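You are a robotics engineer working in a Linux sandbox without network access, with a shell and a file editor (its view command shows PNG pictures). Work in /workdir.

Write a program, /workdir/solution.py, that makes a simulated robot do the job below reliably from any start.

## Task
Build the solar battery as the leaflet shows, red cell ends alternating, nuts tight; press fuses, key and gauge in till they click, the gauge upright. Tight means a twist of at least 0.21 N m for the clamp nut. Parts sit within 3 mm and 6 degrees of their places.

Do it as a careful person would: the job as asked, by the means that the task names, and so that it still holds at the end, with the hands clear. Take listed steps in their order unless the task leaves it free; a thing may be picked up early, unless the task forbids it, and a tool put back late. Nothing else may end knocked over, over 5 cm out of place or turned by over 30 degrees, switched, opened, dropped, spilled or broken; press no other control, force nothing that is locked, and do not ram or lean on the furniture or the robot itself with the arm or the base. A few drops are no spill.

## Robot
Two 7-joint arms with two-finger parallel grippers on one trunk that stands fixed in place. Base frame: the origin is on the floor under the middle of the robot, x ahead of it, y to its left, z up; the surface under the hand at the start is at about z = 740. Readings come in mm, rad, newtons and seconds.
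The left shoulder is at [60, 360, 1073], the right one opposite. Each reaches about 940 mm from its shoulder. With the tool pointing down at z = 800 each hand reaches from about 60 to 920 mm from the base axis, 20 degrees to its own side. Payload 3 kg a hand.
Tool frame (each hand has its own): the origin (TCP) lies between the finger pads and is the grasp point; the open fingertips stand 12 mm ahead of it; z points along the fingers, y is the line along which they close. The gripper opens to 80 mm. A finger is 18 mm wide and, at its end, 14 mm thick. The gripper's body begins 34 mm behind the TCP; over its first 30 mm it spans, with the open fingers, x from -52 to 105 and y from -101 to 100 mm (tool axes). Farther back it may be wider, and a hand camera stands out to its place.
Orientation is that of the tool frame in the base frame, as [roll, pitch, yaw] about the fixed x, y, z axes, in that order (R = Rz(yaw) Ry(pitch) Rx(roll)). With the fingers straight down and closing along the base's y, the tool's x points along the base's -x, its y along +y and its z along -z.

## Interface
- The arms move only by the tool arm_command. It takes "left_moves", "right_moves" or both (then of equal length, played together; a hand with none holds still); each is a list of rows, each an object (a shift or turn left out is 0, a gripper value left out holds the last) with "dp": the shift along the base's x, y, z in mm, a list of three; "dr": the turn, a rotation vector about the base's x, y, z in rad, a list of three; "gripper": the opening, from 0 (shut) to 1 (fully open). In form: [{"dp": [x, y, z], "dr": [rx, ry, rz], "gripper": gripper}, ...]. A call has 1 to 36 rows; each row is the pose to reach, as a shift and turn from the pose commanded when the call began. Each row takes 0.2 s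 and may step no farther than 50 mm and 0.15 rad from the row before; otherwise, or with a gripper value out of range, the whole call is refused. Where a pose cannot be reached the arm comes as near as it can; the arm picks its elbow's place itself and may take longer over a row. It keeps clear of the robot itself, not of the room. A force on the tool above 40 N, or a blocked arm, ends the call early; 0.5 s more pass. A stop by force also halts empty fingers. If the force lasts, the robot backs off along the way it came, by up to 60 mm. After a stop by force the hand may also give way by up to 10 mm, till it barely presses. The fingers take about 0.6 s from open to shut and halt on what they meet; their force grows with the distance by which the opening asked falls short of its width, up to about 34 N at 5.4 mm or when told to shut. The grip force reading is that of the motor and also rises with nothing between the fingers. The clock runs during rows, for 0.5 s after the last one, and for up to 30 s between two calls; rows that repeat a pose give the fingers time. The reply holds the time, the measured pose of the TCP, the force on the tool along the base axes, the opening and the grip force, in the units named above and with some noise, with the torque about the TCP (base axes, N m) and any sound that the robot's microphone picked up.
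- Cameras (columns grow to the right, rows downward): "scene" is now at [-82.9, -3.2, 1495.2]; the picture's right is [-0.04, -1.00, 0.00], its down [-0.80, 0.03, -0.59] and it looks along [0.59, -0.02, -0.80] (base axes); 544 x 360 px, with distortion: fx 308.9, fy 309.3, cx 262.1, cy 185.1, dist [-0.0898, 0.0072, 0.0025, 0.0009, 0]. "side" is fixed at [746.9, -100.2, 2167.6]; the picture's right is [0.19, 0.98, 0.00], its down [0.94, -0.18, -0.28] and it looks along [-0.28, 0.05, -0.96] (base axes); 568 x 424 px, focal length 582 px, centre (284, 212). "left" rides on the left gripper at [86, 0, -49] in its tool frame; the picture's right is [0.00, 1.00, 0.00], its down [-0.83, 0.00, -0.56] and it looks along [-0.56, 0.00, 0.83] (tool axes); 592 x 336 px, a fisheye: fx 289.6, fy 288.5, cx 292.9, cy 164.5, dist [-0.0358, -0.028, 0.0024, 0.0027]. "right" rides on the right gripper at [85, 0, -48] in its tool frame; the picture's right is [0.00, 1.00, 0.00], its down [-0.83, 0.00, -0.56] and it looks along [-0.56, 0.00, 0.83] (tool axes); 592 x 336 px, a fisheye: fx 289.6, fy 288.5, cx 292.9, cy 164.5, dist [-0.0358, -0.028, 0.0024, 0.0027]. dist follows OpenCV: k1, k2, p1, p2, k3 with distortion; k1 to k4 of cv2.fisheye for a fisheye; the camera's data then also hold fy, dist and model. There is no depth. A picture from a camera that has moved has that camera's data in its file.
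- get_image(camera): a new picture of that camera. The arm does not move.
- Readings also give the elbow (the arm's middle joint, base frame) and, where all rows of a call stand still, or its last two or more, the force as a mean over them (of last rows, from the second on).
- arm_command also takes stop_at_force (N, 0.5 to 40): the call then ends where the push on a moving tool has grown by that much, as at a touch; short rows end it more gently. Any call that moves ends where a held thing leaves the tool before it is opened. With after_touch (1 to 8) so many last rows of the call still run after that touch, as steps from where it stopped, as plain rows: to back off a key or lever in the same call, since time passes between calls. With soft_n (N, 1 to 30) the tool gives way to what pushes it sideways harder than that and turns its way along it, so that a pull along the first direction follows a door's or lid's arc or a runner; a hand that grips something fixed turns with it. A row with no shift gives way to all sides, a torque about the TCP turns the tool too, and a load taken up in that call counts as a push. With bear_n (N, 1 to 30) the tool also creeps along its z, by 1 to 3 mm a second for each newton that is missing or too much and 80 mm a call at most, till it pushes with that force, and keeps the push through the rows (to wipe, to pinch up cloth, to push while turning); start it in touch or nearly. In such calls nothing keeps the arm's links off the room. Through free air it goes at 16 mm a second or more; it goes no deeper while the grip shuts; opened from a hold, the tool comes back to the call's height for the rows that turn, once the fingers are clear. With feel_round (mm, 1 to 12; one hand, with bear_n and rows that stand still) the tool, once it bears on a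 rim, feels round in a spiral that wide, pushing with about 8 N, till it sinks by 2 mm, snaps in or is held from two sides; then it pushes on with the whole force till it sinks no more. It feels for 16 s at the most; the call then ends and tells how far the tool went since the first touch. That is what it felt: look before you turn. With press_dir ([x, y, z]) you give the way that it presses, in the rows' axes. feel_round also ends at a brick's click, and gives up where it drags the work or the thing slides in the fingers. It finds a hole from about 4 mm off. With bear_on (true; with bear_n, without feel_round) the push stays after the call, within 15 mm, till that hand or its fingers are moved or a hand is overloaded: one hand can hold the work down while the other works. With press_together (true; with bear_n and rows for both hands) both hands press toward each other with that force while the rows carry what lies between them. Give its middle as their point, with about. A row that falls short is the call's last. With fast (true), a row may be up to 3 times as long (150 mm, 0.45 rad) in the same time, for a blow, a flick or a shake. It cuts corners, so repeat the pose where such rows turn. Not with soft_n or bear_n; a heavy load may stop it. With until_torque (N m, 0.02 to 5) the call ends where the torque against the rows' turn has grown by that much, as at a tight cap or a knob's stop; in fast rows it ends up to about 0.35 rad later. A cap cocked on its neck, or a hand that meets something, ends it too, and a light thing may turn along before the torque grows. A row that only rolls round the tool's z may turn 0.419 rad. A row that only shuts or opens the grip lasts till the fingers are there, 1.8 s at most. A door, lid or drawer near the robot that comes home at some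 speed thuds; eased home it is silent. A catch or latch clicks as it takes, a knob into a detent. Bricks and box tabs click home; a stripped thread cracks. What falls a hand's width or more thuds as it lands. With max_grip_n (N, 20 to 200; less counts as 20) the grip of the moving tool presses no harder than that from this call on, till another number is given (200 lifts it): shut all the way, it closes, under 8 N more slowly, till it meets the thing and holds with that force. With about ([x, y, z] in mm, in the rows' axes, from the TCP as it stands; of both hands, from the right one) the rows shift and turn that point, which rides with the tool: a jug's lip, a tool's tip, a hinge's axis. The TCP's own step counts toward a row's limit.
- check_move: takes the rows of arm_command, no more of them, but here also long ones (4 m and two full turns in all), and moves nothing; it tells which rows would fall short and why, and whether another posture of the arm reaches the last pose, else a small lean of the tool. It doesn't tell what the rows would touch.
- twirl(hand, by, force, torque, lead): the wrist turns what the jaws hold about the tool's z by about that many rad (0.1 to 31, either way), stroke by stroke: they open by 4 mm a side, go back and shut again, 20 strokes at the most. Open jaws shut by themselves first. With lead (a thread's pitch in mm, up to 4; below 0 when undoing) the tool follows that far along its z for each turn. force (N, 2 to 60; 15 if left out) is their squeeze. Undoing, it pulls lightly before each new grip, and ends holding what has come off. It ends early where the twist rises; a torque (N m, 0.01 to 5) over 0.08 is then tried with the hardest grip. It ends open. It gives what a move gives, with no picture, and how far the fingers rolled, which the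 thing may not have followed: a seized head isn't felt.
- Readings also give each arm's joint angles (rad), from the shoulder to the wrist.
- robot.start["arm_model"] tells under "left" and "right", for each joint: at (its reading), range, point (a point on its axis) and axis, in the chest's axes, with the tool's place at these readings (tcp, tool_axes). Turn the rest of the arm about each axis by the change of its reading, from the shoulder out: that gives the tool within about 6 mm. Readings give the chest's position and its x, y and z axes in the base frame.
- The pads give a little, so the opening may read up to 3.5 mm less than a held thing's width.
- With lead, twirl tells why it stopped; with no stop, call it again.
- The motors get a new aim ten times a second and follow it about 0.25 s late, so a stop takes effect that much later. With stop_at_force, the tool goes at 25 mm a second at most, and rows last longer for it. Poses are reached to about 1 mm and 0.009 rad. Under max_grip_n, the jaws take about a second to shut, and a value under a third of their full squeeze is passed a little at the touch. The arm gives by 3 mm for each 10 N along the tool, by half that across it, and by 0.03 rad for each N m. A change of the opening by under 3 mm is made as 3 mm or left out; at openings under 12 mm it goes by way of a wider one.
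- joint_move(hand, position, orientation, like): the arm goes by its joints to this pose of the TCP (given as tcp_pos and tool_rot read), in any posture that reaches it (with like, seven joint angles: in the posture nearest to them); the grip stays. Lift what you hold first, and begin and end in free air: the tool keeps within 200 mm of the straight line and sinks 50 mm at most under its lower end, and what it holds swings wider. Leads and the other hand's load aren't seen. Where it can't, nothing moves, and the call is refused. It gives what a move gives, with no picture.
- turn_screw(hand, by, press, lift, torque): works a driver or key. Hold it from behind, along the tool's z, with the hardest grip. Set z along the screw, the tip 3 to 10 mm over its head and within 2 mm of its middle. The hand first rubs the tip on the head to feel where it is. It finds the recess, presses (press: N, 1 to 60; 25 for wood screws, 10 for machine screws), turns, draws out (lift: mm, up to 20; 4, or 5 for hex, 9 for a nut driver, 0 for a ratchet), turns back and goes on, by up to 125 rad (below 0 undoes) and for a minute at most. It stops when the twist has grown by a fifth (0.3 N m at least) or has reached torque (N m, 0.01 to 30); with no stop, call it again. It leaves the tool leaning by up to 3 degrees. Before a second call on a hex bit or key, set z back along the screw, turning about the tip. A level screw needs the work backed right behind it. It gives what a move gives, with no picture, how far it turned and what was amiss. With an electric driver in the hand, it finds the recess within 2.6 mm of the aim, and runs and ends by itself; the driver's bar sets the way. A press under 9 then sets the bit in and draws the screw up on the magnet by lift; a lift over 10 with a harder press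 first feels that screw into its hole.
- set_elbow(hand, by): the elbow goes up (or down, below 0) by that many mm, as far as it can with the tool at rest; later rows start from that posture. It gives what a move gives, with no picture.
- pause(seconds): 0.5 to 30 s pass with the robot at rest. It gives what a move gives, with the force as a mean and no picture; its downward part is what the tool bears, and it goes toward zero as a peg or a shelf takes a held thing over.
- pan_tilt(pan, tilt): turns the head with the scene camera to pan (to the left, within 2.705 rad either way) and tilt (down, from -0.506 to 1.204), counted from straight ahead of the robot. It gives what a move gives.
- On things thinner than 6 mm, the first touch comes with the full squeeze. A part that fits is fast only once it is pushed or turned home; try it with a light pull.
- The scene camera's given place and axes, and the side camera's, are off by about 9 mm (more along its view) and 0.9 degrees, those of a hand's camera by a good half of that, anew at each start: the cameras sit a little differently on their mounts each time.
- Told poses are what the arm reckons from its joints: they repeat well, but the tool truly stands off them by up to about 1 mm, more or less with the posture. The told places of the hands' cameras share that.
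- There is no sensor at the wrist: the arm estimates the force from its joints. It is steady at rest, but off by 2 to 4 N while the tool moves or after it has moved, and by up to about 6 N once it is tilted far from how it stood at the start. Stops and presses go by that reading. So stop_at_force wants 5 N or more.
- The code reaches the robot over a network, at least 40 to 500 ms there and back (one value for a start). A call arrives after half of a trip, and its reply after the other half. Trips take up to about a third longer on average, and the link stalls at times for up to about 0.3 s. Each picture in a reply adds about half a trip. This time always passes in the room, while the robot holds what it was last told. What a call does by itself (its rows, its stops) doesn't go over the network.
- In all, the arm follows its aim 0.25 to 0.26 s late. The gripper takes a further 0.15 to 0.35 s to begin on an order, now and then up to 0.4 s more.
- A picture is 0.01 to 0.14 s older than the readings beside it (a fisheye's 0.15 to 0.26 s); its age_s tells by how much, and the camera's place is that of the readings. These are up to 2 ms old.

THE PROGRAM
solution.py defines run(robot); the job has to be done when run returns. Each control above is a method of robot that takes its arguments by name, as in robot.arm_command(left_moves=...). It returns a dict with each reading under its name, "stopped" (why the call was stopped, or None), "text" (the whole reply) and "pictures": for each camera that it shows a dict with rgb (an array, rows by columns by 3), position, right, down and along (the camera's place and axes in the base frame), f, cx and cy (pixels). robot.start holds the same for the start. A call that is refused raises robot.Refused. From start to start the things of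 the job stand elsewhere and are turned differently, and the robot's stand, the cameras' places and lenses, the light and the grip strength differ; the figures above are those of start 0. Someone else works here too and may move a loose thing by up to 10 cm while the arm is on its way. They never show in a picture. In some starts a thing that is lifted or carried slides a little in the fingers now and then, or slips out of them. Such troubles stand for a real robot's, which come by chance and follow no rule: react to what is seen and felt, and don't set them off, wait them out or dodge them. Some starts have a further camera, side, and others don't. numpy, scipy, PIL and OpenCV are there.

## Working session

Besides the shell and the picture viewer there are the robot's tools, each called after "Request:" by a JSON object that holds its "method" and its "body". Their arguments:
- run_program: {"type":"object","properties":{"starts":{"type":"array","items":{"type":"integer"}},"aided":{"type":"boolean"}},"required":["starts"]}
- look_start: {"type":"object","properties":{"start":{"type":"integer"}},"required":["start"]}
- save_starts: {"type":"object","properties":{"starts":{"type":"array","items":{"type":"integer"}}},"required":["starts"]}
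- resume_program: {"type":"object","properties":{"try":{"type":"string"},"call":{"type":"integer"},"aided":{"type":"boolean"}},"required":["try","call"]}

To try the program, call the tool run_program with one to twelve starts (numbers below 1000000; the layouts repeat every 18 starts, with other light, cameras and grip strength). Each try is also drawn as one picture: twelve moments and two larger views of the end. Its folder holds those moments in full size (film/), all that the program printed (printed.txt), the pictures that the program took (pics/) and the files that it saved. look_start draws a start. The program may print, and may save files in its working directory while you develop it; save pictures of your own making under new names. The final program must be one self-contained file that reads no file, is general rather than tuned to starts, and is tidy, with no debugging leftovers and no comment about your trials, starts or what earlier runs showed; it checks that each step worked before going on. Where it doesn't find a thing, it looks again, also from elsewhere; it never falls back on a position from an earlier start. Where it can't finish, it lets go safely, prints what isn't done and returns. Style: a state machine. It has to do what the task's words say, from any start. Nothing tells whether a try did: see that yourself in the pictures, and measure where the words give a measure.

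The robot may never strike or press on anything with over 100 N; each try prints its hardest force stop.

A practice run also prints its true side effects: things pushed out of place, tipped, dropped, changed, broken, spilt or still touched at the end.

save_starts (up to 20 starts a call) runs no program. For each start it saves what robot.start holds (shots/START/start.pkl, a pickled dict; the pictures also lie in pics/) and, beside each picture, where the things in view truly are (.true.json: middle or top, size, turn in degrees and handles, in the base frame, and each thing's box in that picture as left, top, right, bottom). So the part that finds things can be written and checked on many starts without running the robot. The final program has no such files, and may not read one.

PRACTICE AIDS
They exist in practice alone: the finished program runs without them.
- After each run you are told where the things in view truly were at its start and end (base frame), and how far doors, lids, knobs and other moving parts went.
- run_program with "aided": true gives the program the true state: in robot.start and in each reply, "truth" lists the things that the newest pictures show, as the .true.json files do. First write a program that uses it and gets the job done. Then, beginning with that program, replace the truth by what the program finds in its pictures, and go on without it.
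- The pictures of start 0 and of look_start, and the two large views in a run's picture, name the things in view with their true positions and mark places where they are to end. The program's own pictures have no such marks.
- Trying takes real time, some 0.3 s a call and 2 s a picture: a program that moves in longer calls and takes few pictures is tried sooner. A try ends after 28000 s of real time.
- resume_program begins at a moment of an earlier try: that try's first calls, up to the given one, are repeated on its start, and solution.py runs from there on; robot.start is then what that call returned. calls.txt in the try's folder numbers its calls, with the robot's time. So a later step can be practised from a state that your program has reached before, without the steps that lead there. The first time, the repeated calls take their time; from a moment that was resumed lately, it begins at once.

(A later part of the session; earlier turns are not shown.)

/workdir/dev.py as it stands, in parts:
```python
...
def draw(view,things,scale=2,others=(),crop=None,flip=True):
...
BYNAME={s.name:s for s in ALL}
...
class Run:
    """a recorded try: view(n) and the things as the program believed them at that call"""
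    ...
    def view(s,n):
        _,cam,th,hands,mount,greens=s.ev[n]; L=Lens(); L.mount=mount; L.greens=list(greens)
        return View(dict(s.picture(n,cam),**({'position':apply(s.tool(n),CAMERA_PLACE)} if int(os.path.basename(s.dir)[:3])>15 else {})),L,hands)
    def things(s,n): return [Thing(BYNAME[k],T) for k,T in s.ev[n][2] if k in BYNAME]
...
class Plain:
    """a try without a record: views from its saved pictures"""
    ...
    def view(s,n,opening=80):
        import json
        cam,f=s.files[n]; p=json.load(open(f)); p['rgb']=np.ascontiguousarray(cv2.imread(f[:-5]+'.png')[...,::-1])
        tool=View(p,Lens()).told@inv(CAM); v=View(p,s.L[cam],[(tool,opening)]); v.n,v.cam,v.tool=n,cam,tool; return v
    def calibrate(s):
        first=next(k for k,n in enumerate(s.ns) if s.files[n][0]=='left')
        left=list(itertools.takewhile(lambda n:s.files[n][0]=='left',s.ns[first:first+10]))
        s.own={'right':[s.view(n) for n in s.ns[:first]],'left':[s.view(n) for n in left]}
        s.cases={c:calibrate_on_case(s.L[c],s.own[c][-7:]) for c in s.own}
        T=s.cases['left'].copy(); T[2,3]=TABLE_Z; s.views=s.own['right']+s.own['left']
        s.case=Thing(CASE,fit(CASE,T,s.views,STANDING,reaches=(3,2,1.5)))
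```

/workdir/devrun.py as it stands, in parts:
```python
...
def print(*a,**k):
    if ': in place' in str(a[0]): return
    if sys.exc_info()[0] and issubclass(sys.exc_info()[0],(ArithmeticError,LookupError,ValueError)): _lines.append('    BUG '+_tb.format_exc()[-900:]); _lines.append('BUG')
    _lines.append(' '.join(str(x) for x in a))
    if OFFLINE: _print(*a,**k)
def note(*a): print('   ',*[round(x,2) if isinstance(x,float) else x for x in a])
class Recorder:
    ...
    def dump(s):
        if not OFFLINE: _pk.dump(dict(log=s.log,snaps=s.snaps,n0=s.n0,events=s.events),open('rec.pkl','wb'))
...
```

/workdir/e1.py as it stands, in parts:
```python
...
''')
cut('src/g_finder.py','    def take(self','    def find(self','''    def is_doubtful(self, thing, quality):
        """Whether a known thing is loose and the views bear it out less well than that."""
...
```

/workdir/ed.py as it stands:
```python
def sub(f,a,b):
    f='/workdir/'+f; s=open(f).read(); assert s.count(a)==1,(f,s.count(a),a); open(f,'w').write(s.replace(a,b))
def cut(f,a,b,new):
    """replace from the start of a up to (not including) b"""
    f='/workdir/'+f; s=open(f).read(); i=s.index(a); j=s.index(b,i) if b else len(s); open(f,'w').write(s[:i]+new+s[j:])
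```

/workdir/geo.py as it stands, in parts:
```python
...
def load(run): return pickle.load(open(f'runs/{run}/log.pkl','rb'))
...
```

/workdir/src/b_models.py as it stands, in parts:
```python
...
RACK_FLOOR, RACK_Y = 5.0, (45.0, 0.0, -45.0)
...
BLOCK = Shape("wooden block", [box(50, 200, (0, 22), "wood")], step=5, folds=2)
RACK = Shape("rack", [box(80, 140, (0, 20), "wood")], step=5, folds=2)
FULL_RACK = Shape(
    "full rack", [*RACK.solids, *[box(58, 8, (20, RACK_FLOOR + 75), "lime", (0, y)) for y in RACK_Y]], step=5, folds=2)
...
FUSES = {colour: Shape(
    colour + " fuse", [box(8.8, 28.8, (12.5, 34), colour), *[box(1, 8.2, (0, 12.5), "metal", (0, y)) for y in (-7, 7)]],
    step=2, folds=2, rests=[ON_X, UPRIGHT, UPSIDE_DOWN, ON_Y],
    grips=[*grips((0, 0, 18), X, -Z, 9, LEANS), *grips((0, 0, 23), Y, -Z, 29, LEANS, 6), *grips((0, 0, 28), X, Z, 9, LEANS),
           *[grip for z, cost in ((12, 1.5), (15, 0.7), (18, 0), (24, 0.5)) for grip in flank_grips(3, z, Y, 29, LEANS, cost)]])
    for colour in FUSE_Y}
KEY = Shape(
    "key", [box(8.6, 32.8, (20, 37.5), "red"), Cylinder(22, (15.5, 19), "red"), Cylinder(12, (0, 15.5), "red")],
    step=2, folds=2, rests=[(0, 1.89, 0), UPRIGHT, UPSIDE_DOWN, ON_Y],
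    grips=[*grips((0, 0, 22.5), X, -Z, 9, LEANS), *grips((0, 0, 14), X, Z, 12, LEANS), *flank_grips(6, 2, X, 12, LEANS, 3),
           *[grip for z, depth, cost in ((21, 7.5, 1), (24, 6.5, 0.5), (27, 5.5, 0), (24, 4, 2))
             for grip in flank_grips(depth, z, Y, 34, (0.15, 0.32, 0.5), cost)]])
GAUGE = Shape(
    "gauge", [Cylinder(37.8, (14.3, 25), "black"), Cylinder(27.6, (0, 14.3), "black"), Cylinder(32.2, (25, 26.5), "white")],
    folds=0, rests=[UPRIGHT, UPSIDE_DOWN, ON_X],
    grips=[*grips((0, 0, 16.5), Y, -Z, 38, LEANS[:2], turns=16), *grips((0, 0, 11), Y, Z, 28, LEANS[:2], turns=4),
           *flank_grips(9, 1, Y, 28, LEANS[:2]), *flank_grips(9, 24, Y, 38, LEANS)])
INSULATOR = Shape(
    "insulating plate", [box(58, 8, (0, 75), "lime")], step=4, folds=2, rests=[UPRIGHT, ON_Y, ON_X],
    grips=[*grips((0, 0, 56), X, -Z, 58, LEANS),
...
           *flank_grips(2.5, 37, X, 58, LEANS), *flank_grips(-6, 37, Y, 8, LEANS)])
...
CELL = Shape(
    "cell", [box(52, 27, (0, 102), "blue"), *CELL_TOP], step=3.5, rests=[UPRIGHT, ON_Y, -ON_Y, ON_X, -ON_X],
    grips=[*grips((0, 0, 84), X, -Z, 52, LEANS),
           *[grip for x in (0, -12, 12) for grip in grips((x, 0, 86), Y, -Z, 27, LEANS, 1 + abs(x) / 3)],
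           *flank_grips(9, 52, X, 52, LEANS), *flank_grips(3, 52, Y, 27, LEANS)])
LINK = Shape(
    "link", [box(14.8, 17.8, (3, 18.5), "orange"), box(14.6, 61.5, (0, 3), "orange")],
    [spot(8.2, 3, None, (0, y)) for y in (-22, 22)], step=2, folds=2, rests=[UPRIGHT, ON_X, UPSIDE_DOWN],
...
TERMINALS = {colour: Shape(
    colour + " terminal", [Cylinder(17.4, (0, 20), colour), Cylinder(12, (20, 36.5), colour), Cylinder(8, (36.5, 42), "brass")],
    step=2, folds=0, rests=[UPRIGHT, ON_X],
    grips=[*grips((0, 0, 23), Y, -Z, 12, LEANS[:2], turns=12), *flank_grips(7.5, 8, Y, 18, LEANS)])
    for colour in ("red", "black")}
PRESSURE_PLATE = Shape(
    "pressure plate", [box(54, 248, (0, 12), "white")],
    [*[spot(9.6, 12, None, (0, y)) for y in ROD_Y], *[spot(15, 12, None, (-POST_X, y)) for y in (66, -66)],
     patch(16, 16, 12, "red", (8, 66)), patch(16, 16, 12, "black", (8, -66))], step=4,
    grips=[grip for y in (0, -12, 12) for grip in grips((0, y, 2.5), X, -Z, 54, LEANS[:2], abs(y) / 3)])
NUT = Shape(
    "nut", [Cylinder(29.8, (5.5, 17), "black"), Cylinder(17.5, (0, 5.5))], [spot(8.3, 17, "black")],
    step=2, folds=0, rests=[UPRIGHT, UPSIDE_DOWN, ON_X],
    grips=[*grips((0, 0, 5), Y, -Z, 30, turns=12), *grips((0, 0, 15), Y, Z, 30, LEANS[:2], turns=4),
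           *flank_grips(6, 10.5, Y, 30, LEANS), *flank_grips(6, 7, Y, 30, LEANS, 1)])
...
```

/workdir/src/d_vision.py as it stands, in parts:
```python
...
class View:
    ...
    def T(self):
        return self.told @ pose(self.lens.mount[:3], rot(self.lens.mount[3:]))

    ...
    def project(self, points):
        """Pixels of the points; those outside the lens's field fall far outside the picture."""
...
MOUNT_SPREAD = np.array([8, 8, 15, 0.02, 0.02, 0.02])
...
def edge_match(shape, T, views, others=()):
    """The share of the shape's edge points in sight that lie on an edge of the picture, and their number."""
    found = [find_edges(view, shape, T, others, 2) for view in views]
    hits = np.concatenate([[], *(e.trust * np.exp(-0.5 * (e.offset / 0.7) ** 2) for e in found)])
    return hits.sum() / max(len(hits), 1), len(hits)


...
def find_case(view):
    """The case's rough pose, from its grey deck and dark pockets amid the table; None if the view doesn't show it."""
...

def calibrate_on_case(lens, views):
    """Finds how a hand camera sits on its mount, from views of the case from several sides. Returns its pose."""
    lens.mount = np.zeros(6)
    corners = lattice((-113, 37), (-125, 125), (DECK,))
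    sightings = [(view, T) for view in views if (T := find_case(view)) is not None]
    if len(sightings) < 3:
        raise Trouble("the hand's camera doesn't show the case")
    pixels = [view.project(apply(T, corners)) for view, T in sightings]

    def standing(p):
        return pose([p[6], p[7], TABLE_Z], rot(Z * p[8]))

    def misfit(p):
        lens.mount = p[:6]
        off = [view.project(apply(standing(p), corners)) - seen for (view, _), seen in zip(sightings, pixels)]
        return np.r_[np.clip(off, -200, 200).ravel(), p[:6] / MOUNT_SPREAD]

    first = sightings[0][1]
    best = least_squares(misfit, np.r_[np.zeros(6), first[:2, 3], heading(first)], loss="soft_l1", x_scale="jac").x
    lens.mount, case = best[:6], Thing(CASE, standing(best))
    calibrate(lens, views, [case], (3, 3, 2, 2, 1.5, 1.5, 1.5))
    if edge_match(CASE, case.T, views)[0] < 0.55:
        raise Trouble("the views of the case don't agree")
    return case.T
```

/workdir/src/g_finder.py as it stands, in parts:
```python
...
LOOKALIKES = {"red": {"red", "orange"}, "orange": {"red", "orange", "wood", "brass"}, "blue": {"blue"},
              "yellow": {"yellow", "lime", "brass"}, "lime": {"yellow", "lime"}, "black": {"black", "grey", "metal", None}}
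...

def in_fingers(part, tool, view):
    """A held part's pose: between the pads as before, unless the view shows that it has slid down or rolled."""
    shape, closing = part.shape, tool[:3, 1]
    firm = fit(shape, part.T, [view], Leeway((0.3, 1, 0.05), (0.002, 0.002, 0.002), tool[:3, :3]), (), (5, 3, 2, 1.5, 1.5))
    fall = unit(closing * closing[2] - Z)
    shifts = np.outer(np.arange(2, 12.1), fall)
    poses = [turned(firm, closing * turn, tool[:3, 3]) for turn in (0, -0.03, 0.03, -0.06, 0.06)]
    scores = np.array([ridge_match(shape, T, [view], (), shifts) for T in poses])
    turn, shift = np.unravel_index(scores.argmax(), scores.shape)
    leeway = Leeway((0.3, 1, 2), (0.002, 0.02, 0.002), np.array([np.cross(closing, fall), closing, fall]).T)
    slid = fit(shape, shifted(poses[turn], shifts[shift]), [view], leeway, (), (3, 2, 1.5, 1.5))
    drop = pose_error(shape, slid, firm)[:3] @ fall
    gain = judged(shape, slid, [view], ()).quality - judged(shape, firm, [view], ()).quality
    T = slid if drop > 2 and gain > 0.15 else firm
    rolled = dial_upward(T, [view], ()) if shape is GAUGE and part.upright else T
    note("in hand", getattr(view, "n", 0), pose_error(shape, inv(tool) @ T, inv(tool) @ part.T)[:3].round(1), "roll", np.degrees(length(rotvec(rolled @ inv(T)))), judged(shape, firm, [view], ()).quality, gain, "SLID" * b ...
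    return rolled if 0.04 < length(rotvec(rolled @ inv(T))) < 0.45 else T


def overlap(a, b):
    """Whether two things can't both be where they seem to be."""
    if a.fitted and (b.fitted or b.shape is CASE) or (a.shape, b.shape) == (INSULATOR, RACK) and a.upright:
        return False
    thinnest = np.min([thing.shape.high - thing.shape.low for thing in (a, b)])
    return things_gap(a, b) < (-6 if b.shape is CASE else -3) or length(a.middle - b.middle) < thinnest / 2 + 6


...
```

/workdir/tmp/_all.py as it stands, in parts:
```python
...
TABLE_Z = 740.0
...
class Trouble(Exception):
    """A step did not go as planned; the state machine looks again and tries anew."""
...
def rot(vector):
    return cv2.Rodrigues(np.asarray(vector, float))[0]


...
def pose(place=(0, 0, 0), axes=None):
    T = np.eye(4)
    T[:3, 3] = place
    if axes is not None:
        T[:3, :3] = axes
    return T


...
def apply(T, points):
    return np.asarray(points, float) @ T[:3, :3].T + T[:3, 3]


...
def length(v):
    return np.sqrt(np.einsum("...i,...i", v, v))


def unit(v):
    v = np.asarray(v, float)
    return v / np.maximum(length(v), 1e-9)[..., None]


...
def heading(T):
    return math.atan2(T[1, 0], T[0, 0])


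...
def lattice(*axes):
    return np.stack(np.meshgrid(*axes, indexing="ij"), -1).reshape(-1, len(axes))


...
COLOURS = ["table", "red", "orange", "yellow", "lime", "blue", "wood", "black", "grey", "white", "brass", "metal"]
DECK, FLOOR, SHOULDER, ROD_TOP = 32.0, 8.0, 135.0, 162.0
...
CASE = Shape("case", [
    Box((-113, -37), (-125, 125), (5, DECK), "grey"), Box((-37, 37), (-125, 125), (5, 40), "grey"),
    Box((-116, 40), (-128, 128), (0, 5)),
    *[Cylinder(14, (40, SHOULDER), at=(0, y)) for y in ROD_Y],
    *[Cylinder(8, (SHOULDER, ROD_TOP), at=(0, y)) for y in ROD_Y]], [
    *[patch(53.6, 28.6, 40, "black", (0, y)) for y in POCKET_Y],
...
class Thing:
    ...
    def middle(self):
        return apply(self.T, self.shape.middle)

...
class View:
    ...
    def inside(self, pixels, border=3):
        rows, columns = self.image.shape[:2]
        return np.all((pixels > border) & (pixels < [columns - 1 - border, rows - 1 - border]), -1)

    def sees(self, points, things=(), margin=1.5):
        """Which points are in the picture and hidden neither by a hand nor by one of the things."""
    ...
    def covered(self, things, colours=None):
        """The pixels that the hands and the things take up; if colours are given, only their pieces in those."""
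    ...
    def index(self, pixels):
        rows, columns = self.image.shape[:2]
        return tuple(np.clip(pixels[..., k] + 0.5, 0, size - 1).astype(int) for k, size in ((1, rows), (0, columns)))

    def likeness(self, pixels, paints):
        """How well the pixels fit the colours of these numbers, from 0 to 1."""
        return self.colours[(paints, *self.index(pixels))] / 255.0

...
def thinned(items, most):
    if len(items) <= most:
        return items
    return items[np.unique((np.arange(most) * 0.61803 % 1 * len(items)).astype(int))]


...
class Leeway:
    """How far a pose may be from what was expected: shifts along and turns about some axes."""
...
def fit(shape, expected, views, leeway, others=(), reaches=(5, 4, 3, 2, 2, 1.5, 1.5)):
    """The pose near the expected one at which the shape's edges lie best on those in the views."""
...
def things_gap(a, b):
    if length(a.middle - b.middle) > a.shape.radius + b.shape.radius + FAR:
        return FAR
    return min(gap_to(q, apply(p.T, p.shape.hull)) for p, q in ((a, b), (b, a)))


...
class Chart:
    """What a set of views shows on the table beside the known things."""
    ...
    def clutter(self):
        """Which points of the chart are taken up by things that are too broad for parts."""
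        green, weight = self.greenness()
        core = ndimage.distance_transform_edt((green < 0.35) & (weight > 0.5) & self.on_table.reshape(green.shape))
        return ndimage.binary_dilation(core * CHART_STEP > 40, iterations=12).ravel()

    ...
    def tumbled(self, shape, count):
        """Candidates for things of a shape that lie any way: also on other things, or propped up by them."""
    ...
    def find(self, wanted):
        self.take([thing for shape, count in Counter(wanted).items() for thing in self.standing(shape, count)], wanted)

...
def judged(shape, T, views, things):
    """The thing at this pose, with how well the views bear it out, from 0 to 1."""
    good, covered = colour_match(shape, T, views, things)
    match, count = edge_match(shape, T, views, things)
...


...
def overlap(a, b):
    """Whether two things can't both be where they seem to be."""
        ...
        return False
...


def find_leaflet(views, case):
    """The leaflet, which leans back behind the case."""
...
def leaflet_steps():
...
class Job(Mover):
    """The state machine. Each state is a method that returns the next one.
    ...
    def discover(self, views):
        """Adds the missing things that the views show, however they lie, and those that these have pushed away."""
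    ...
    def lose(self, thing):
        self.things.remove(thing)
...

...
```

```bash
cd /workdir && python3 - <<'E'
from ed import *
cut('src/d_vision.py','def calibrate_on_case(lens, views):',None,'''def calibrate_on_case(lens, views):
    """Finds how a hand camera sits on its mount, from views of the case from several sides. Returns its pose.

    One pose has to suit all the views nearly as well as each is suited by its own.
    """
    lens.mount = np.zeros(6)
    deck = lattice((-113, -38, 37), (-125, 0, 125), (DECK,))
    sightings = {view: T for view in views if (T := find_case(view)) is not None}
    if len(sightings) < 3:
        raise Trouble("the hand's camera doesn't show the case")
    alone = np.mean([edge_match(CASE, T, [view])[0] for view, T in sightings.items()])
    marks = {view: deck[unit(apply(T, deck) - view.eye) @ view.T[:3, 2] > 0.7] for view, T in sightings.items()}
    pixels = np.vstack([view.project(apply(T, marks[view])) for view, T in sightings.items()])

    def standing(p):
        return pose([p[6], p[7], TABLE_Z], rot(Z * p[8]))

    def misfit(p):
        lens.mount = p[:6]
        off = np.vstack([view.project(apply(standing(p), marks[view])) for view in sightings]) - pixels
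        return np.r_[np.clip(off, -200, 200).ravel(), p[:6] / MOUNT_SPREAD]

    start = np.r_[np.zeros(6), np.median([[*T[:2, 3], heading(T)] for T in sightings.values()], 0)]
    best = least_squares(misfit, start, loss="soft_l1", x_scale=np.r_[MOUNT_SPREAD, 10, 10, 0.02]).x
    lens.mount, case = best[:6], Thing(CASE, standing(best))
    calibrate(lens, views, [case], (3, 3, 2, 2, 1.5, 1.5, 1.5))
    together = np.mean([edge_match(CASE, case.T, [view])[0] for view in sightings])
    note('calibration', len(sightings), alone, together)
    if together < 0.8 * alone:
        raise Trouble("the views of the case don't agree")
    return case.T
''')
E
cat > t45.py <<'E'
from dev import *
import dev
out=[]
dev.note=lambda *a:out.append(a[1:])
ls=least_squares
def spy(*a,**k):
    r=ls(*a,**k); out.append((r.status,r.cost)); return r
dev.least_squares=spy
for n in sys.argv[1:]:
    out.clear()
    try:
        R=Plain(n); R.calibrate(); extra=(R.cases['left']-R.cases['right'])[:3,3].round(1)
    except Exception as e: extra=repr(e)
    print(n,' '.join(f'[{a[0]} {a[1]:.0f}]' if len(a)==2 else f'n{a[0]} {a[1]:.2f} r{a[2]/a[1]:.2f}' for a in out),extra,flush=True)
E
export OMP_NUM_THREADS=1 OPENBLAS_NUM_THREADS=1; time (ls runs | grep -E "^(016|017|018|023|024)" | xargs -P2 -n5 python3 t45.py 2>&1 | sort)
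```

```text
016_start20 [2 6] n6 0.79 r0.99 [3 6] n7 0.80 r0.99 [ 0.2 -0.9  0.5]
016_start21 [3 17] n7 0.75 r1.00 [2 7] n7 0.74 r0.96 [-0.5 -0.1 -0.6]
016_start22 [2 4] n6 0.74 r0.98 [2 4] n7 0.77 r0.97 [-0.3 -0.6  0.3]
016_start23 [3 5] n7 0.78 r0.97 [2 2] n6 0.79 r0.99 [-0.4 -1.  -0.2]
016_start26 [2 3] n7 0.79 r0.98 [3 2] n7 0.79 r1.01 [-0.8  0.4 -0.1]
016_start29 [4 15] n7 0.63 r1.03 [3 7] n7 0.78 r0.95 [ 0.5 -0.1  0.1]
016_start31 [4 8] n7 0.71 r0.98 [2 6] n7 0.71 r0.97 [-0.7  0.1 -0.1]
016_start32 [2 6] n7 0.80 r0.95 [2 4] n7 0.81 r0.98 [-0.6 -0.1  0.5]
016_start33 [2 11] n7 0.70 r0.98 [3 4] n7 0.82 r0.96 [-0.3  0.1 -0.7]
016_start34 [2 4] n7 0.81 r0.97 [2 3] n7 0.74 r0.98 [0.7 0.5 0.4]
016_start35 [2 5] n7 0.81 r0.96 [4 5] n7 0.72 r0.97 [-0.8 -1.2  0.6]
016_start36 [2 8] n7 0.66 r0.98 [2 4] n7 0.79 r0.96 [ 0.8 -1.2  0.6]
017_start37 [2 11] n7 0.71 r1.00 [2 3] n7 0.81 r0.98 [ 0.6 -2.8 -0.3]
017_start38 [2 12] n7 0.71 r1.03 [2 4] n7 0.84 r0.97 [-0.3 -0.1  0.2]
017_start41 [2 11] n7 0.67 r0.99 [2 7] n6 0.80 r0.93 [-0.1  0.1 -0.9]
017_start42 [2 7] n7 0.69 r0.97 [2 6] n7 0.83 r0.94 [-1.   0.7 -0.5]
017_start43 [2 8] n7 0.81 r0.99 [2 14] n7 0.69 r0.98 [-0.7 -0.1  0.6]
017_start44 [3 9] n7 0.76 r0.99 [4 10] n7 0.75 r0.96 [-0.6 -0.9 -0.9]
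017_start45 [2 6] n6 0.74 r1.00 [2 7] n7 0.78 r0.99 [ 0.6 -0.6  0.1]
017_start46 [4 6] n7 0.80 r0.97 [2 7] n7 0.73 r0.97 [ 0.4 -1.2  0.5]
017_start48 [2 8] n7 0.79 r0.98 [2 7] n7 0.73 r0.96 [ 0.4  0.6 -0.8]
017_start49 [2 6] n7 0.72 r0.96 [4 6] n7 0.81 r0.96 [ 0.8 -1.9  0.5]
017_start50 [4 5] n7 0.80 r0.96 [4 4] n7 0.82 r0.97 [-1.5  0.9 -0.1]
017_start53 [2 5] n7 0.81 r0.96 [3 4] n7 0.82 r0.99 [ 0.8  0.4 -0.1]
018_start54 [3 7] n7 0.80 r0.97 [2 5] n7 0.83 r0.96 [ 1.4 -0.8 -0.5]
018_start55 [2 5] n7 0.82 r0.98 [4 5] n7 0.78 r0.95 [-0.5 -0.   0.2]
018_start56 [2 16] n7 0.72 r1.04 [2 3] n7 0.79 r0.99 [-0.6 -1.8  0.7]
018_start57 [2 7] n7 0.81 r0.96 [2 9] n6 0.77 r1.01 [ 1.4 -0.6 -0.8]
018_start58 [2 6] n7 0.80 r0.98 [2 8] n7 0.78 r0.98 [-0.6  1.1  0.6]
018_start59 [4 3] n7 0.84 r0.96 [2 4] n7 0.76 r0.96 [-0.4  0.6 -0.4]
018_start60 [3 6] n7 0.82 r0.96 [2 10] n7 0.83 r0.99 [-0.7  0.5  0.2]
018_start61 [2 5] n7 0.81 r0.96 [2 9] n7 0.77 r1.02 [ 0.7 -0.1 -0. ]
018_start62 [2 10] n7 0.77 r0.96 [2 4] n6 0.74 r0.96 [-0.7 -1.2  0.5]
018_start63 [2 9] n7 0.77 r0.97 [2 5] n7 0.76 r0.95 [ 0.2 -0.4 -0. ]
018_start64 [2 9] n7 0.77 r0.95 [2 4] n7 0.80 r0.97 [-0.9 -0.1  0.3]
018_start65 [2 7] n7 0.79 r0.96 [2 3] n7 0.83 r0.98 [-0.9 -0.7  0.5]
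023_start66 [2 6] n7 0.81 r0.95 [2 9] n7 0.79 r0.93 [-0.9 -0.3 -0.5]
023_start67 [2 18] n7 0.76 r0.91 [2 6] n7 0.84 r0.95 [-0.1 -0.  -0.1]
023_start68 [2 3] n7 0.79 r0.99 [2 3] n7 0.80 r0.98 [-0.3 -1.2  0.1]
023_start69 [2 6] n7 0.78 r0.98 [3 3] n7 0.83 r0.97 [-1.2 -0.8 -0.1]
023_start70 [2 6] n7 0.81 r0.96 [2 6] n7 0.76 r0.96 [0.1 0.2 0.1]
023_start71 [2 9] n6 0.68 r0.99 [2 9] n7 0.76 r0.97 [ 0.7 -0.5 -0. ]
023_start72 [2 4] n7 0.79 r0.97 [2 4] n7 0.73 r0.98 [-0.2 -0.5 -0.4]
023_start73 [2 4] n7 0.81 r1.00 [2 5] n7 0.76 r0.96 [ 0.3 -2.5  0.5]
023_start74 [3 12] n7 0.74 r1.02 [2 6] n7 0.72 r0.95 [-1.2 -1.3  0.6]
023_start75 [2 6] n6 0.67 r0.97 [3 6] n6 0.70 r0.98 [-0.8 -1.  -0.6]
023_start76 [3 4] n7 0.81 r0.96 [2 9] n7 0.76 r1.01 [ 1.4 -0.2  0.3]
023_start77 [2 3] n7 0.75 r0.99 [4 10] n7 0.66 r0.98 [ 0.4 -0.6  0.5]
024_start78 [2 3] n6 0.81 r0.97 [3 4] n7 0.76 r0.98 [-1.  -0.7  0.9]
024_start79 [2 7] n7 0.82 r0.93 [2 6] n7 0.77 r0.96 [-0.7  0.1  0.7]
024_start80 [2 2] n6 0.81 r0.98 [2 2] n6 0.84 r0.99 [ 0.2 -0.  -0.8]
024_start81 [3 7] n7 0.71 r0.97 [2 2] n7 0.83 r0.97 [0.4 0.5 0.1]
024_start82 [2 10] n7 0.66 r0.97 [3 3] n7 0.78 r0.98 [ 0.1 -1.6 -0.2]
024_start83 [2 7] n7 0.71 r0.97 [2 6] n7 0.82 r0.97 [-1.  -0.8  0.4]
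024_start84 [2 9] n7 0.66 r1.01 [2 10] n7 0.75 r0.97 [-0.6 -2.5 -0.4]
024_start85 [2 6] n7 0.73 r1.00 [3 4] n7 0.79 r0.97 [-0.1 -0.7 -0.3]
024_start86 [4 8] n7 0.79 r0.94 [3 3] n7 0.83 r0.98 [1.8 0.1 0.1]
024_start87 [2 5] n7 0.80 r1.00 [3 3] n7 0.83 r0.97 [-0.9  0.4  0.6]
024_start88 [4 5] n5 0.69 r0.97 [2 8] n7 0.75 r1.00 [-0.9  0.4 -0.5]
024_start89 [2 5] n7 0.71 r0.95 [3 7] n7 0.82 r0.97 [-0.9 -1.6 -0.5]
real	4m11.927s
user	7m46.698s
sys	0m20.277s
```

```bash
cd /workdir && cat >> dev.py <<'E'
def resurvey(R):
    """the things of a Plain try as its survey finds them"""
    f=f'tmp/sv_{os.path.basename(R.dir)}.pkl'
    R.calibrate()
    j=Job.__new__(Job); j.steps=leaflet_steps(); j.step=j.steps[0]; j.lost=[]; j.arms=[]; j.case=R.case
    if os.path.exists(f):
        th,j.on_table=pickle.load(open(f,'rb')); j.things=[Thing(BYNAME[k],T) for k,T in th]; j.case=j.things[0]; return j
    chart=Chart(R.views,[R.case,find_leaflet(R.views,R.case)])
    chart.find([PRESSURE_PLATE, FULL_RACK, BLOCK] + [CELL] * 4)
    chart.find([LINK] * 3 + [GAUGE, KEY, NUT, NUT, *FUSES.values()])
    chart.find(list(TERMINALS.values()))
    j.things,j.on_table=chart.things,chart.on_table&~chart.clutter()
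    for thing in list(j.things):
        if thing.shape is FULL_RACK:
            thing.shape = RACK; j.things += [Thing(INSULATOR, thing.T @ pose([0, y, RACK_FLOOR])) for y in RACK_Y]
    j.discover(R.views)
    pickle.dump(([(t.shape.name,t.T) for t in j.things],j.on_table),open(f,'wb')); return j
E
cat > t46.py <<'E'
from dev import *
import dev; dev.note=lambda *a:None
R=Plain('024_start79'); j=resurvey(R)
P=np.array([420,193,791.])
c=[(n,R.view(n)) for n in R.ns[60:]]
c=[(n,v) for n,v in c if length(v.eye-P)<330 and v.inside(v.project(P),40)]
print([n for n,v in c])
E
export OMP_NUM_THREADS=1 OPENBLAS_NUM_THREADS=1; python3 t46.py; grep -n "INSULATOR = " -A8 src/b_models.py; grep -n "CELL = " -A12 src/b_models.py
```

```text
[317, 319, 325, 331, 333, 336, 338, 342, 344, 351, 355, 363, 365, 368, 370, 375, 377, 379, 405, 407, 409, 411, 413, 431, 438, 440, 443, 445, 447, 465, 472, 474, 476, 478, 480, 505, 507, 509, 512, 514, 533, 541, 543, 545, 547, 549, 567, 574, 576, 578, 580, 582, 609, 611]
263:INSULATOR = Shape(
264-    "insulating plate", [box(58, 8, (0, 75), "lime")], step=4, folds=2, rests=[UPRIGHT, ON_Y, ON_X],
265-    grips=[*grips((0, 0, 56), X, -Z, 58, LEANS),
266-           *[grip for x in (0, -18, 18) for grip in grips((x, 0, 56), Y, -Z, 8, LEANS, 20 + abs(x) / 2)],
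267-           *flank_grips(2.5, 37, X, 58, LEANS), *flank_grips(-6, 37, Y, 8, LEANS)])
268-CELL_TOP = [box(26, 27, (102, 105), "red", (-13, 0)), box(26, 27, (102, 105), "black", (13, 0)),
269-            *[Cylinder(14, (105, WASHER_TOP), "metal", (x, 0)) for x in (-POST_X, POST_X)],
270-            *[Cylinder(6, (WASHER_TOP, 117), "metal", (x, 0)) for x in (-POST_X, POST_X)]]
271-CELL_HEAD = Shape("cell's head", [box(52, 27, (0, 102)), *CELL_TOP], step=1.5)
272:CELL = Shape(
273-    "cell", [box(52, 27, (0, 102), "blue"), *CELL_TOP], step=3.5, rests=[UPRIGHT, ON_Y, -ON_Y, ON_X, -ON_X],
274-    grips=[*grips((0, 0, 84), X, -Z, 52, LEANS),
275-           *[grip for x in (0, -12, 12) for grip in grips((x, 0, 86), Y, -Z, 27, LEANS, 1 + abs(x) / 3)],
276-           *flank_grips(9, 52, X, 52, LEANS), *flank_grips(3, 52, Y, 27, LEANS)])
277-LINK = Shape(
278-    "link", [box(14.8, 17.8, (3, 18.5), "orange"), box(14.6, 61.5, (0, 3), "orange")],
279-    [spot(8.2, 3, None, (0, y)) for y in (-22, 22)], step=2, folds=2, rests=[UPRIGHT, ON_X, UPSIDE_DOWN],
280-    grips=[*grips((0, 0, 5), X, -Z, 15, LEANS), *grips((0, 0, 6.5), Y, -Z, 18, LEANS, 3), *grips((0, 0, 7), Y, Z, 61.5, LEANS),
281-           *flank_grips(6, 1.5, Y, 61.5, LEANS), *flank_grips(6, 15.5, Y, 18, LEANS[:2])])
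282-TERMINALS = {colour: Shape(
283-    colour + " terminal", [Cylinder(17.4, (0, 20), colour), Cylinder(12, (20, 36.5), colour), Cylinder(8, (36.5, 42), "brass")],
284-    step=2, folds=0, rests=[UPRIGHT, ON_X],
```

```bash
cd /workdir && cat > t46.py <<'E'
from dev import *
import dev; dev.note=lambda *a:None
R=Plain('024_start79'); j=resurvey(R)
P=np.array([420,193,791.])
# the state after two plates
for s in j.steps[:7]:
    t=next(t for t in j.things if t.shape is s.shape and not t.fitted and (t.shape is not INSULATOR or t.middle[1]>220)); t.T=j.case.T@s.place; t.fitted=True; s.part=t
j.step=j.steps[7]
lost=next(t for t in j.things if t.shape is INSULATOR and not t.fitted); j.lose(lost)
views=[R.view(n) for n in (363,365,368,370,375,377,379,405,407,409,411,413)]
chart=Chart(views[2:7],j.things,j.on_table); t0=time.time()
pool=chart.tumbled(INSULATOR,1); print(time.time()-t0)
for t in sorted(pool,key=lambda t:-t.quality)[:6]: print(round(t.quality,2),t.middle.round(0),t.T[2,:3].round(2),round(np.degrees(heading(t.T))),[o.shape.name for o in j.things if overlap(t,o)])
best=max(pool,key=lambda t:t.quality)
ims=[draw(v,[best],3,crop=(P,150)) for v in views]
cv2.imwrite('tmp/a.png',np.vstack([np.hstack(ims[k:k+4]) for k in range(0,12,4)])[...,::-1])
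E
export OMP_NUM_THREADS=1 OPENBLAS_NUM_THREADS=1; python3 t46.py
```

```text
5.833283424377441
0.5 [402. 194. 783.] [ 0.01 -0.05  1.  ] 5 []
0.49 [402. 194. 782.] [ 0.01 -0.06  1.  ] 5 []
0.49 [400. 197. 781.] [ 0.01 -0.02  1.  ] -174 []
0.46 [394. 195. 789.] [-1. -0.  0.] -76 []
0.45 [395. 195. 782.] [-0.  0.  1.] -175 []
0.45 [399. 195. 780.] [-0.1   0.03  0.99] -175 []
```

View /workdir/tmp/a.png

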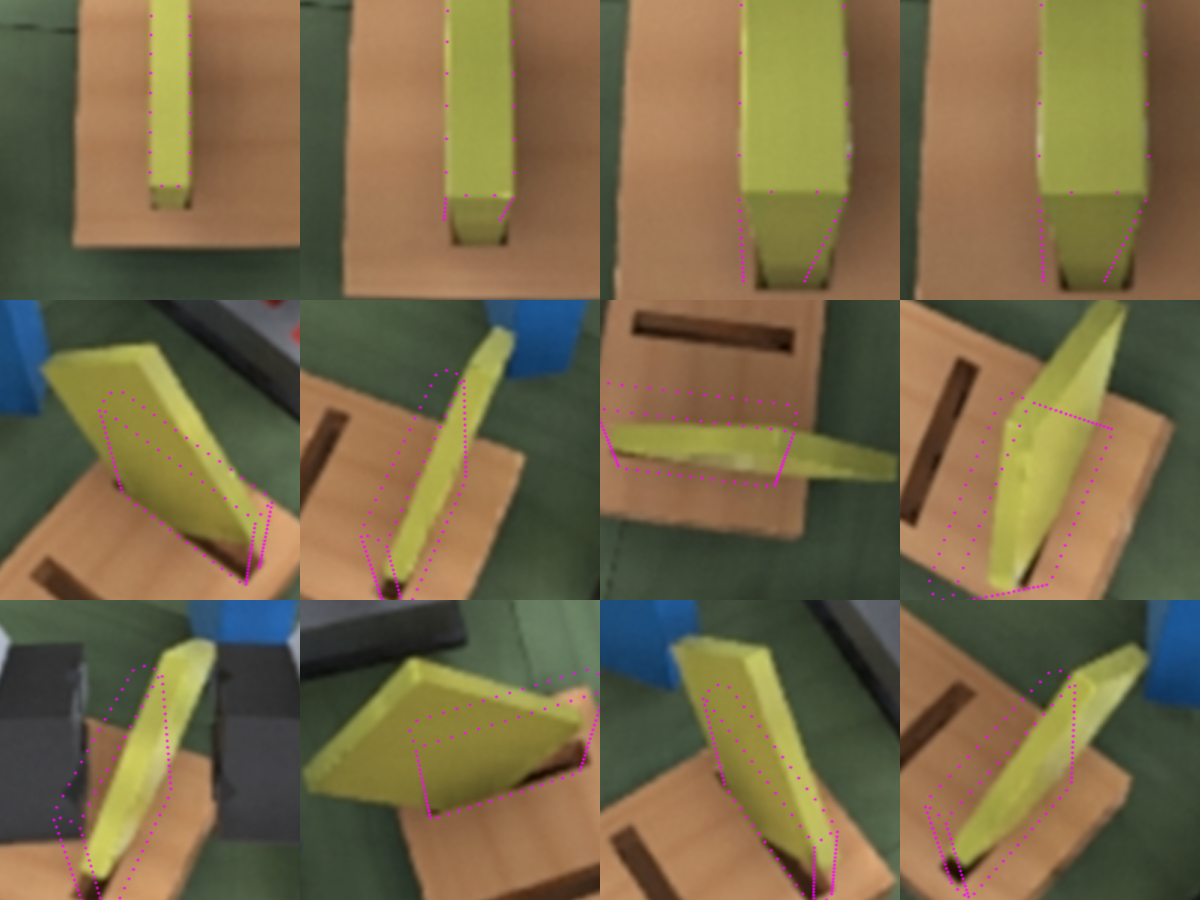

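```bash
cd /workdir && cat > t46.py <<'E'
from dev import *
import dev; dev.note=lambda *a:None
R=Plain('024_start79'); j=resurvey(R)
P=np.array([420,193,791.])
for s in j.steps[:7]:
    t=next(t for t in j.things if t.shape is s.shape and not t.fitted and (t.shape is not INSULATOR or t.middle[1]>220)); t.T=j.case.T@s.place; t.fitted=True; s.part=t
j.step=j.steps[7]
lost=next(t for t in j.things if t.shape is INSULATOR and not t.fitted); j.lose(lost)
ims=[]
for ns in ((375,377,379),(405,407,409,411,413),(438,440,443,445,447)):
    views=[R.view(n,14) for n in ns]
    chart=Chart(views,j.things,j.on_table); t0=time.time()
    pool=chart.tumbled(INSULATOR,1); print(time.time()-t0)
    for t in sorted(pool,key=lambda t:-t.quality)[:5]: print(round(t.quality,2),t.middle.round(0),t.T[2,:3].round(2),round(np.degrees(heading(t.T))),[(o.shape.name,round(things_gap(t,o),1)) for o in j.things if overlap(t,o)])
    best=max(pool,key=lambda t:t.quality)
    ims+=[draw(v,[best],2,crop=(P,150)) for v in views[:3]]
cv2.imwrite('tmp/a.png',np.vstack([np.hstack(ims[k:k+3]) for k in range(0,9,3)])[...,::-1])
E
export OMP_NUM_THREADS=1 OPENBLAS_NUM_THREADS=1; python3 t46.py
```

```text
4.8250250816345215
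0.69 [420. 192. 791.] [ 0.69 -0.11  0.72] -169 [('rack', np.float64(-9.9))]
0.69 [420. 192. 791.] [-0.69  0.11  0.72] 11 [('rack', np.float64(-9.8))]
0.69 [420. 192. 791.] [ 0.69 -0.11  0.72] -169 [('rack', np.float64(-9.8))]
0.59 [432. 193. 792.] [-0.72 -0.11  0.69] 179 [('rack', np.float64(-9.9))]
0.58 [431. 193. 791.] [-0.71 -0.11  0.7 ] 178 [('rack', np.float64(-9.9))]
6.235498666763306
0.69 [420. 192. 791.] [-0.68  0.11  0.72] 12 [('rack', np.float64(-10.0))]
0.69 [420. 192. 791.] [-0.68  0.11  0.72] 12 [('rack', np.float64(-10.0))]
0.69 [420. 192. 791.] [ 0.68 -0.11  0.72] -168 [('rack', np.float64(-10.0))]
0.54 [432. 194. 791.] [-0.72 -0.12  0.68] 179 [('rack', np.float64(-9.4))]
0.54 [432. 193. 791.] [-0.72 -0.11  0.69] 179 [('rack', np.float64(-9.7))]
5.746792316436768
0.71 [420. 192. 791.] [-0.69  0.12  0.71] 12 [('rack', np.float64(-9.9))]
0.71 [420. 192. 791.] [ 0.69 -0.12  0.71] -168 [('rack', np.float64(-9.9))]
0.71 [420. 192. 791.] [ 0.69 -0.12  0.71] -168 [('rack', np.float64(-9.9))]
0.71 [420. 192. 791.] [-0.69  0.12  0.71] 12 [('rack', np.float64(-9.9))]
0.57 [432. 193. 791.] [-0.71 -0.1   0.7 ] 179 [('rack', np.float64(-9.9))]
```

```bash
cd /workdir && cat > t47.py <<'E'
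from dev import *
import dev; dev.note=lambda *a:None
R=Plain('024_start80'); j=resurvey(R)
st=j.steps[5]; 
rows=[]
for n in R.ns:
    if n<500 or n>1100: continue
    v=R.view(n,70); P=apply(j.case.T@st.place,[0,0,60])
    if length(v.eye-P)<300 and v.inside(v.project(P),50):
        th=[Thing(s.shape,j.case.T@s.place) for s in j.steps[:5]]
        C=fit(CASE,j.case.T,[v],Leeway((6,6,0.5),(0.002,0.002,0.03)),th,(8,6,5,4,3,2,2,1.5)); c=Thing(CASE,C)
        q=judged(INSULATOR,C@st.place,[v],[c]).quality
        rows.append((n,v.cam[0],round(q,2),v,C))
print([r[:3] for r in rows])
sel=[r for r in rows][:: max(1,len(rows)//20)][:20]
ims=[]
for n,c,q,v,C in sel:
    im=draw(v,[Thing(INSULATOR,C@st.place)],1.3,crop=(apply(C@st.place,[0,0,50]),120)); cv2.putText(im,f'{n}{c} {q}',(2,14),0,0.5,(255,255,0),1); ims.append(im)
ims+=[0*ims[0]]*(-len(ims)%5)
cv2.imwrite('tmp/a.png',np.vstack([np.hstack(ims[k:k+5]) for k in range(0,len(ims),5)])[...,::-1])
E
export OMP_NUM_THREADS=1 OPENBLAS_NUM_THREADS=1; python3 t47.py; tail -1 runs/024_start80/calls.txt; ls runs/024_start80/pics | sort -n | tail -1
```

```text
[(500, 'l', 0.0), (554, 'l', 0.0), (556, 'l', 0.0), (560, 'l', 0.0), (563, 'l', 0.0), (565, 'l', 0.0), (573, 'l', 0.0), (575, 'l', 0.0), (578, 'l', 0.0), (582, 'l', 0.0), (660, 'l', 0.0), (664, 'l', 0.0), (682, 'l', 0.0), (688, 'l', 0.0), (704, 'r', 0.0), (736, 'l', 0.48), (738, 'l', 0.22), (746, 'l', 0.59), (748, 'l', 0.71), (750, 'l', 0.4), (752, 'l', 0.55), (754, 'l', 0.31), (786, 'r', 0.35), (800, 'l', 0.42), (841, 'l', 0.34), (843, 'l', 0.29), (845, 'l', 0.68), (847, 'l', 0.06), (849, 'l', 0.34), (851, 'l', 0.23), (857, 'l', 0.24), (859, 'l', 0.29), (875, 'l', 0.32), (877, 'l', 0.48), (879, 'l', 0.41), (881, 'l', 0.35), (884, 'l', 0.32), (886, 'l', 0.27), (894, 'l', 0.25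), (896, 'l', 0.29), (898, 'l', 0.38), (900, 'l', 0.39), (903, 'l', 0.36), (907, 'l', 0.81), (1020, 'l', 0.33), (1022, 'l', 0.68), (1024, 'l', 0.0), (1069, 'l', 0.35), (1071, 'l', 0.39), (1073, 'l', 0.0), (1089, 'l', 0.45), (1091, 'l', 0.37), (1093, 'l', 0.37), (1097, 'l', 0.82)]
1848 3839.1 s arm_command
1921_right.png
```

View /workdir/tmp/a.png

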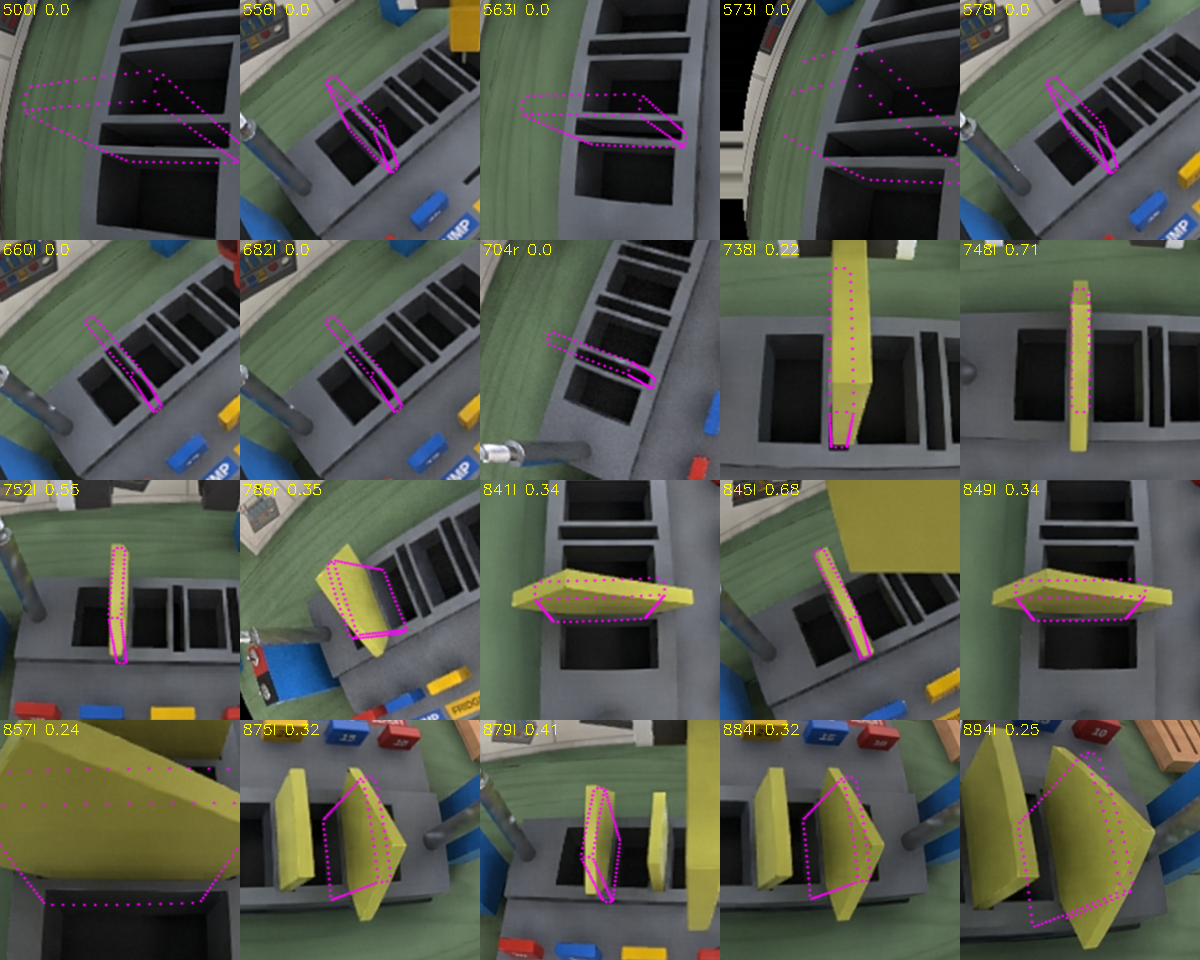

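```bash
cd /workdir && python3 - <<'E'
from ed import *
sub('src/g_finder.py','''def in_fingers(part, tool, view):''','''def juts_out(thing, view, others):
    """How much of a seam round the thing shows its colour, where the view should show nothing of that colour."""
    shape = thing.shape
    seam = apply(thing.T, shape.middle + 1.25 * (thinned(shape.hull, 600) - shape.middle))
    pixels = view.project(seam[view.sees(seam, others)])
    pixels = pixels[~view.covered([thing, *others], LOOKALIKES[shape.colour])[view.index(pixels)]]
    return view.likeness(pixels, COLOURS.index(shape.colour)).sum() / (len(pixels) + 20)


def in_fingers(part, tool, view):''')
sub('src/g_finder.py','''    if a.fitted and (b.fitted or b.shape is CASE) or (a.shape, b.shape) == (INSULATOR, RACK) and a.upright:
        return False
''','''    in_slot = a.shape is INSULATOR and b.shape in (RACK, CASE) and abs(a.T[2, 1]) < 0.3
    if in_slot or a.fitted and (b.fitted or b.shape is CASE):
        return False
''')
E
cat > t48.py <<'E'
from dev import *
import dev; dev.note=lambda *a:None
R=Plain('024_start80'); j=resurvey(R); st=j.steps[5]
for n in (746,748,750,752,754,786,800,841,843,849):
    v=R.view(n,26); th=[Thing(s.shape,j.case.T@s.place) for s in j.steps[:5]]
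    C=fit(CASE,j.case.T,[v],Leeway((6,6,0.5),(0.002,0.002,0.03)),th,(8,6,5,4,3,2,2,1.5)); o=[Thing(CASE,C)]+th
    T=fit(INSULATOR,C@st.place,[v],Leeway((3,3,3),(0.05,0.05,0.05)),o)
    print(n,round(juts_out(Thing(INSULATOR,C@st.place),v,o),2),round(juts_out(Thing(INSULATOR,T),v,o),2))
E
cat > t49.py <<'E'
from dev import *
import dev; dev.note=lambda *a:None
for name in sys.argv[1:]:
    R=Run(name); out=[]
    for n,d in sorted(R.snaps.items()):
        done=sum(i is not None for i,t in d['steps']); prev=[m for m in sorted(R.snaps) if m<n]
        if done in (6,7,8) and prev and sum(i is not None for i,t in R.snaps[prev[-1]]['steps'])==done-1:
            th=[Thing(BYNAME[k],T) for k,T,f in d['things']]; part=th[d['steps'][done-1][0]]; o=[t for t in th if t is not part]
            ns=[m for m in sorted(R.ev) if prev[-1]<m<=n]; 
            hs=[R.ev[m][3][R.ev[m][1]=='left'][1] for m in ns]
            k=max(i for i in range(1,len(ns)) if hs[i]>hs[i-1]+2); vs=[R.view(m) for m in ns[k:]]
            T=fit(INSULATOR,part.T,vs,Leeway((3,3,3),(0.05,0.05,0.05)),o)
            out.append(' '.join(f'{juts_out(Thing(INSULATOR,T),v,o):.2f}' for v in vs))
    print(name,' | '.join(out),flush=True)
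E
export OMP_NUM_THREADS=1 OPENBLAS_NUM_THREADS=1; python3 t48.py; ls runs | grep -E "^(016|017|018|023)" | xargs -P2 -n6 python3 t49.py 2>&1 | sort
```

```text
746 0.08 0.1
748 0.15 0.12
750 0.37 0.4
752 0.04 0.04
754 0.35 0.34
786 0.35 0.37
800 0.27 0.26
841 0.48 0.46
843 0.49 0.47
849 0.49 0.47
016_start20 
016_start21 0.10 0.02 | 0.00 0.00 | 0.00 0.00
016_start22 0.00 0.00 | 0.00 0.00 | 0.00 0.00
016_start23 
016_start26 0.00 0.00 | 0.00 0.00 | 0.00 0.00
016_start29 0.00 0.00 | 0.00 0.00 | 0.00 0.00
016_start31 0.00 0.00 | 0.00 0.00 | 0.00 0.00
016_start32 0.00 0.00 | 0.00 0.00 | 0.00 0.00
016_start33 0.00 0.00 | 0.00 0.00 | 0.00 0.00
016_start34 0.02 0.00 | 0.00 0.00 | 0.00 0.00
016_start35 
016_start36 0.00 0.00 | 0.00 0.00 | 0.00 0.00
017_start37 0.00 0.00 | 0.00 0.00 | 0.00 0.00
017_start38 0.00 0.00 | 0.00 0.00 | 0.00 0.00
017_start41 0.00 0.00 | 0.00 0.00 | 0.00 0.00
017_start42 0.00 0.00 | 0.00 0.00 | 0.00 0.00
017_start43 0.00 0.00 | 0.00 0.00 | 0.00 0.00
017_start44 0.00 0.00 | 0.00 0.01 | 0.00 0.00
017_start45 0.00 0.00 | 0.00 0.00 | 0.00 0.00
017_start46 0.00 0.00 | 0.00 0.00 | 0.00 0.00
017_start48 0.00 0.00 | 0.00 0.00 | 0.00 0.00
017_start49 0.00 0.00 | 0.00 0.00 | 0.10 0.00
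017_start50 0.08 0.06 | 0.00 0.00 | 0.00 0.00
017_start53 0.00 0.00 | 0.00 0.00 | 0.00 0.00
018_start54 
018_start55 0.06 0.12 | 0.00 0.00 | 0.00 0.00
018_start56 0.00 0.00 | 0.00 0.00 | 0.00 0.00
018_start57 0.00 0.00 | 0.00 0.00 | 0.00 0.00
018_start58 0.33 0.10 | 0.05 0.00 | 0.00 0.00
018_start59 0.00 0.00 | 0.00 0.00 | 0.00 0.00
018_start60 0.00 0.00 | 0.00 0.00 | 0.00 0.00
018_start61 
018_start62 
018_start63 0.00 0.00 | 0.00 0.00 | 0.05 0.00
018_start64 0.02 0.00 | 0.00 0.00 | 0.00 0.00
018_start65 0.00 0.00 | 0.00 0.00 | 0.00 0.00
023_start66 0.00 0.00 | 0.00 0.00 | 0.00 0.00
023_start67 0.00 0.00 | 0.00 0.00 | 0.00 0.00
023_start68 0.00 0.00 0.00 0.00 0.00 | 0.00 0.00 | 0.00 0.00
023_start69 0.00 0.00 | 0.00 0.00 | 0.00 0.00
023_start70 0.00 0.00 | 0.00 0.00 | 0.00 0.00
023_start71 0.00 0.00 | 0.00 0.00 | 0.00 0.00
023_start72 0.00 0.00 | 0.00 0.00 | 0.00 0.00
023_start73 0.00 0.00 0.00 0.00 0.00 | 0.00 0.00 | 0.01 0.00
023_start74 0.00 0.00 | 0.00 0.00 | 0.00 0.00 0.00 0.00 0.01
023_start75 0.00 0.00 | 0.00 0.00 | 0.00 0.00
023_start76 0.00 0.00 0.00 0.00 0.00 | 0.00 0.00 | 0.00 0.00
023_start77 0.00 0.00 0.00 0.00 0.00 | 0.00 0.01 | 0.00 0.00
```

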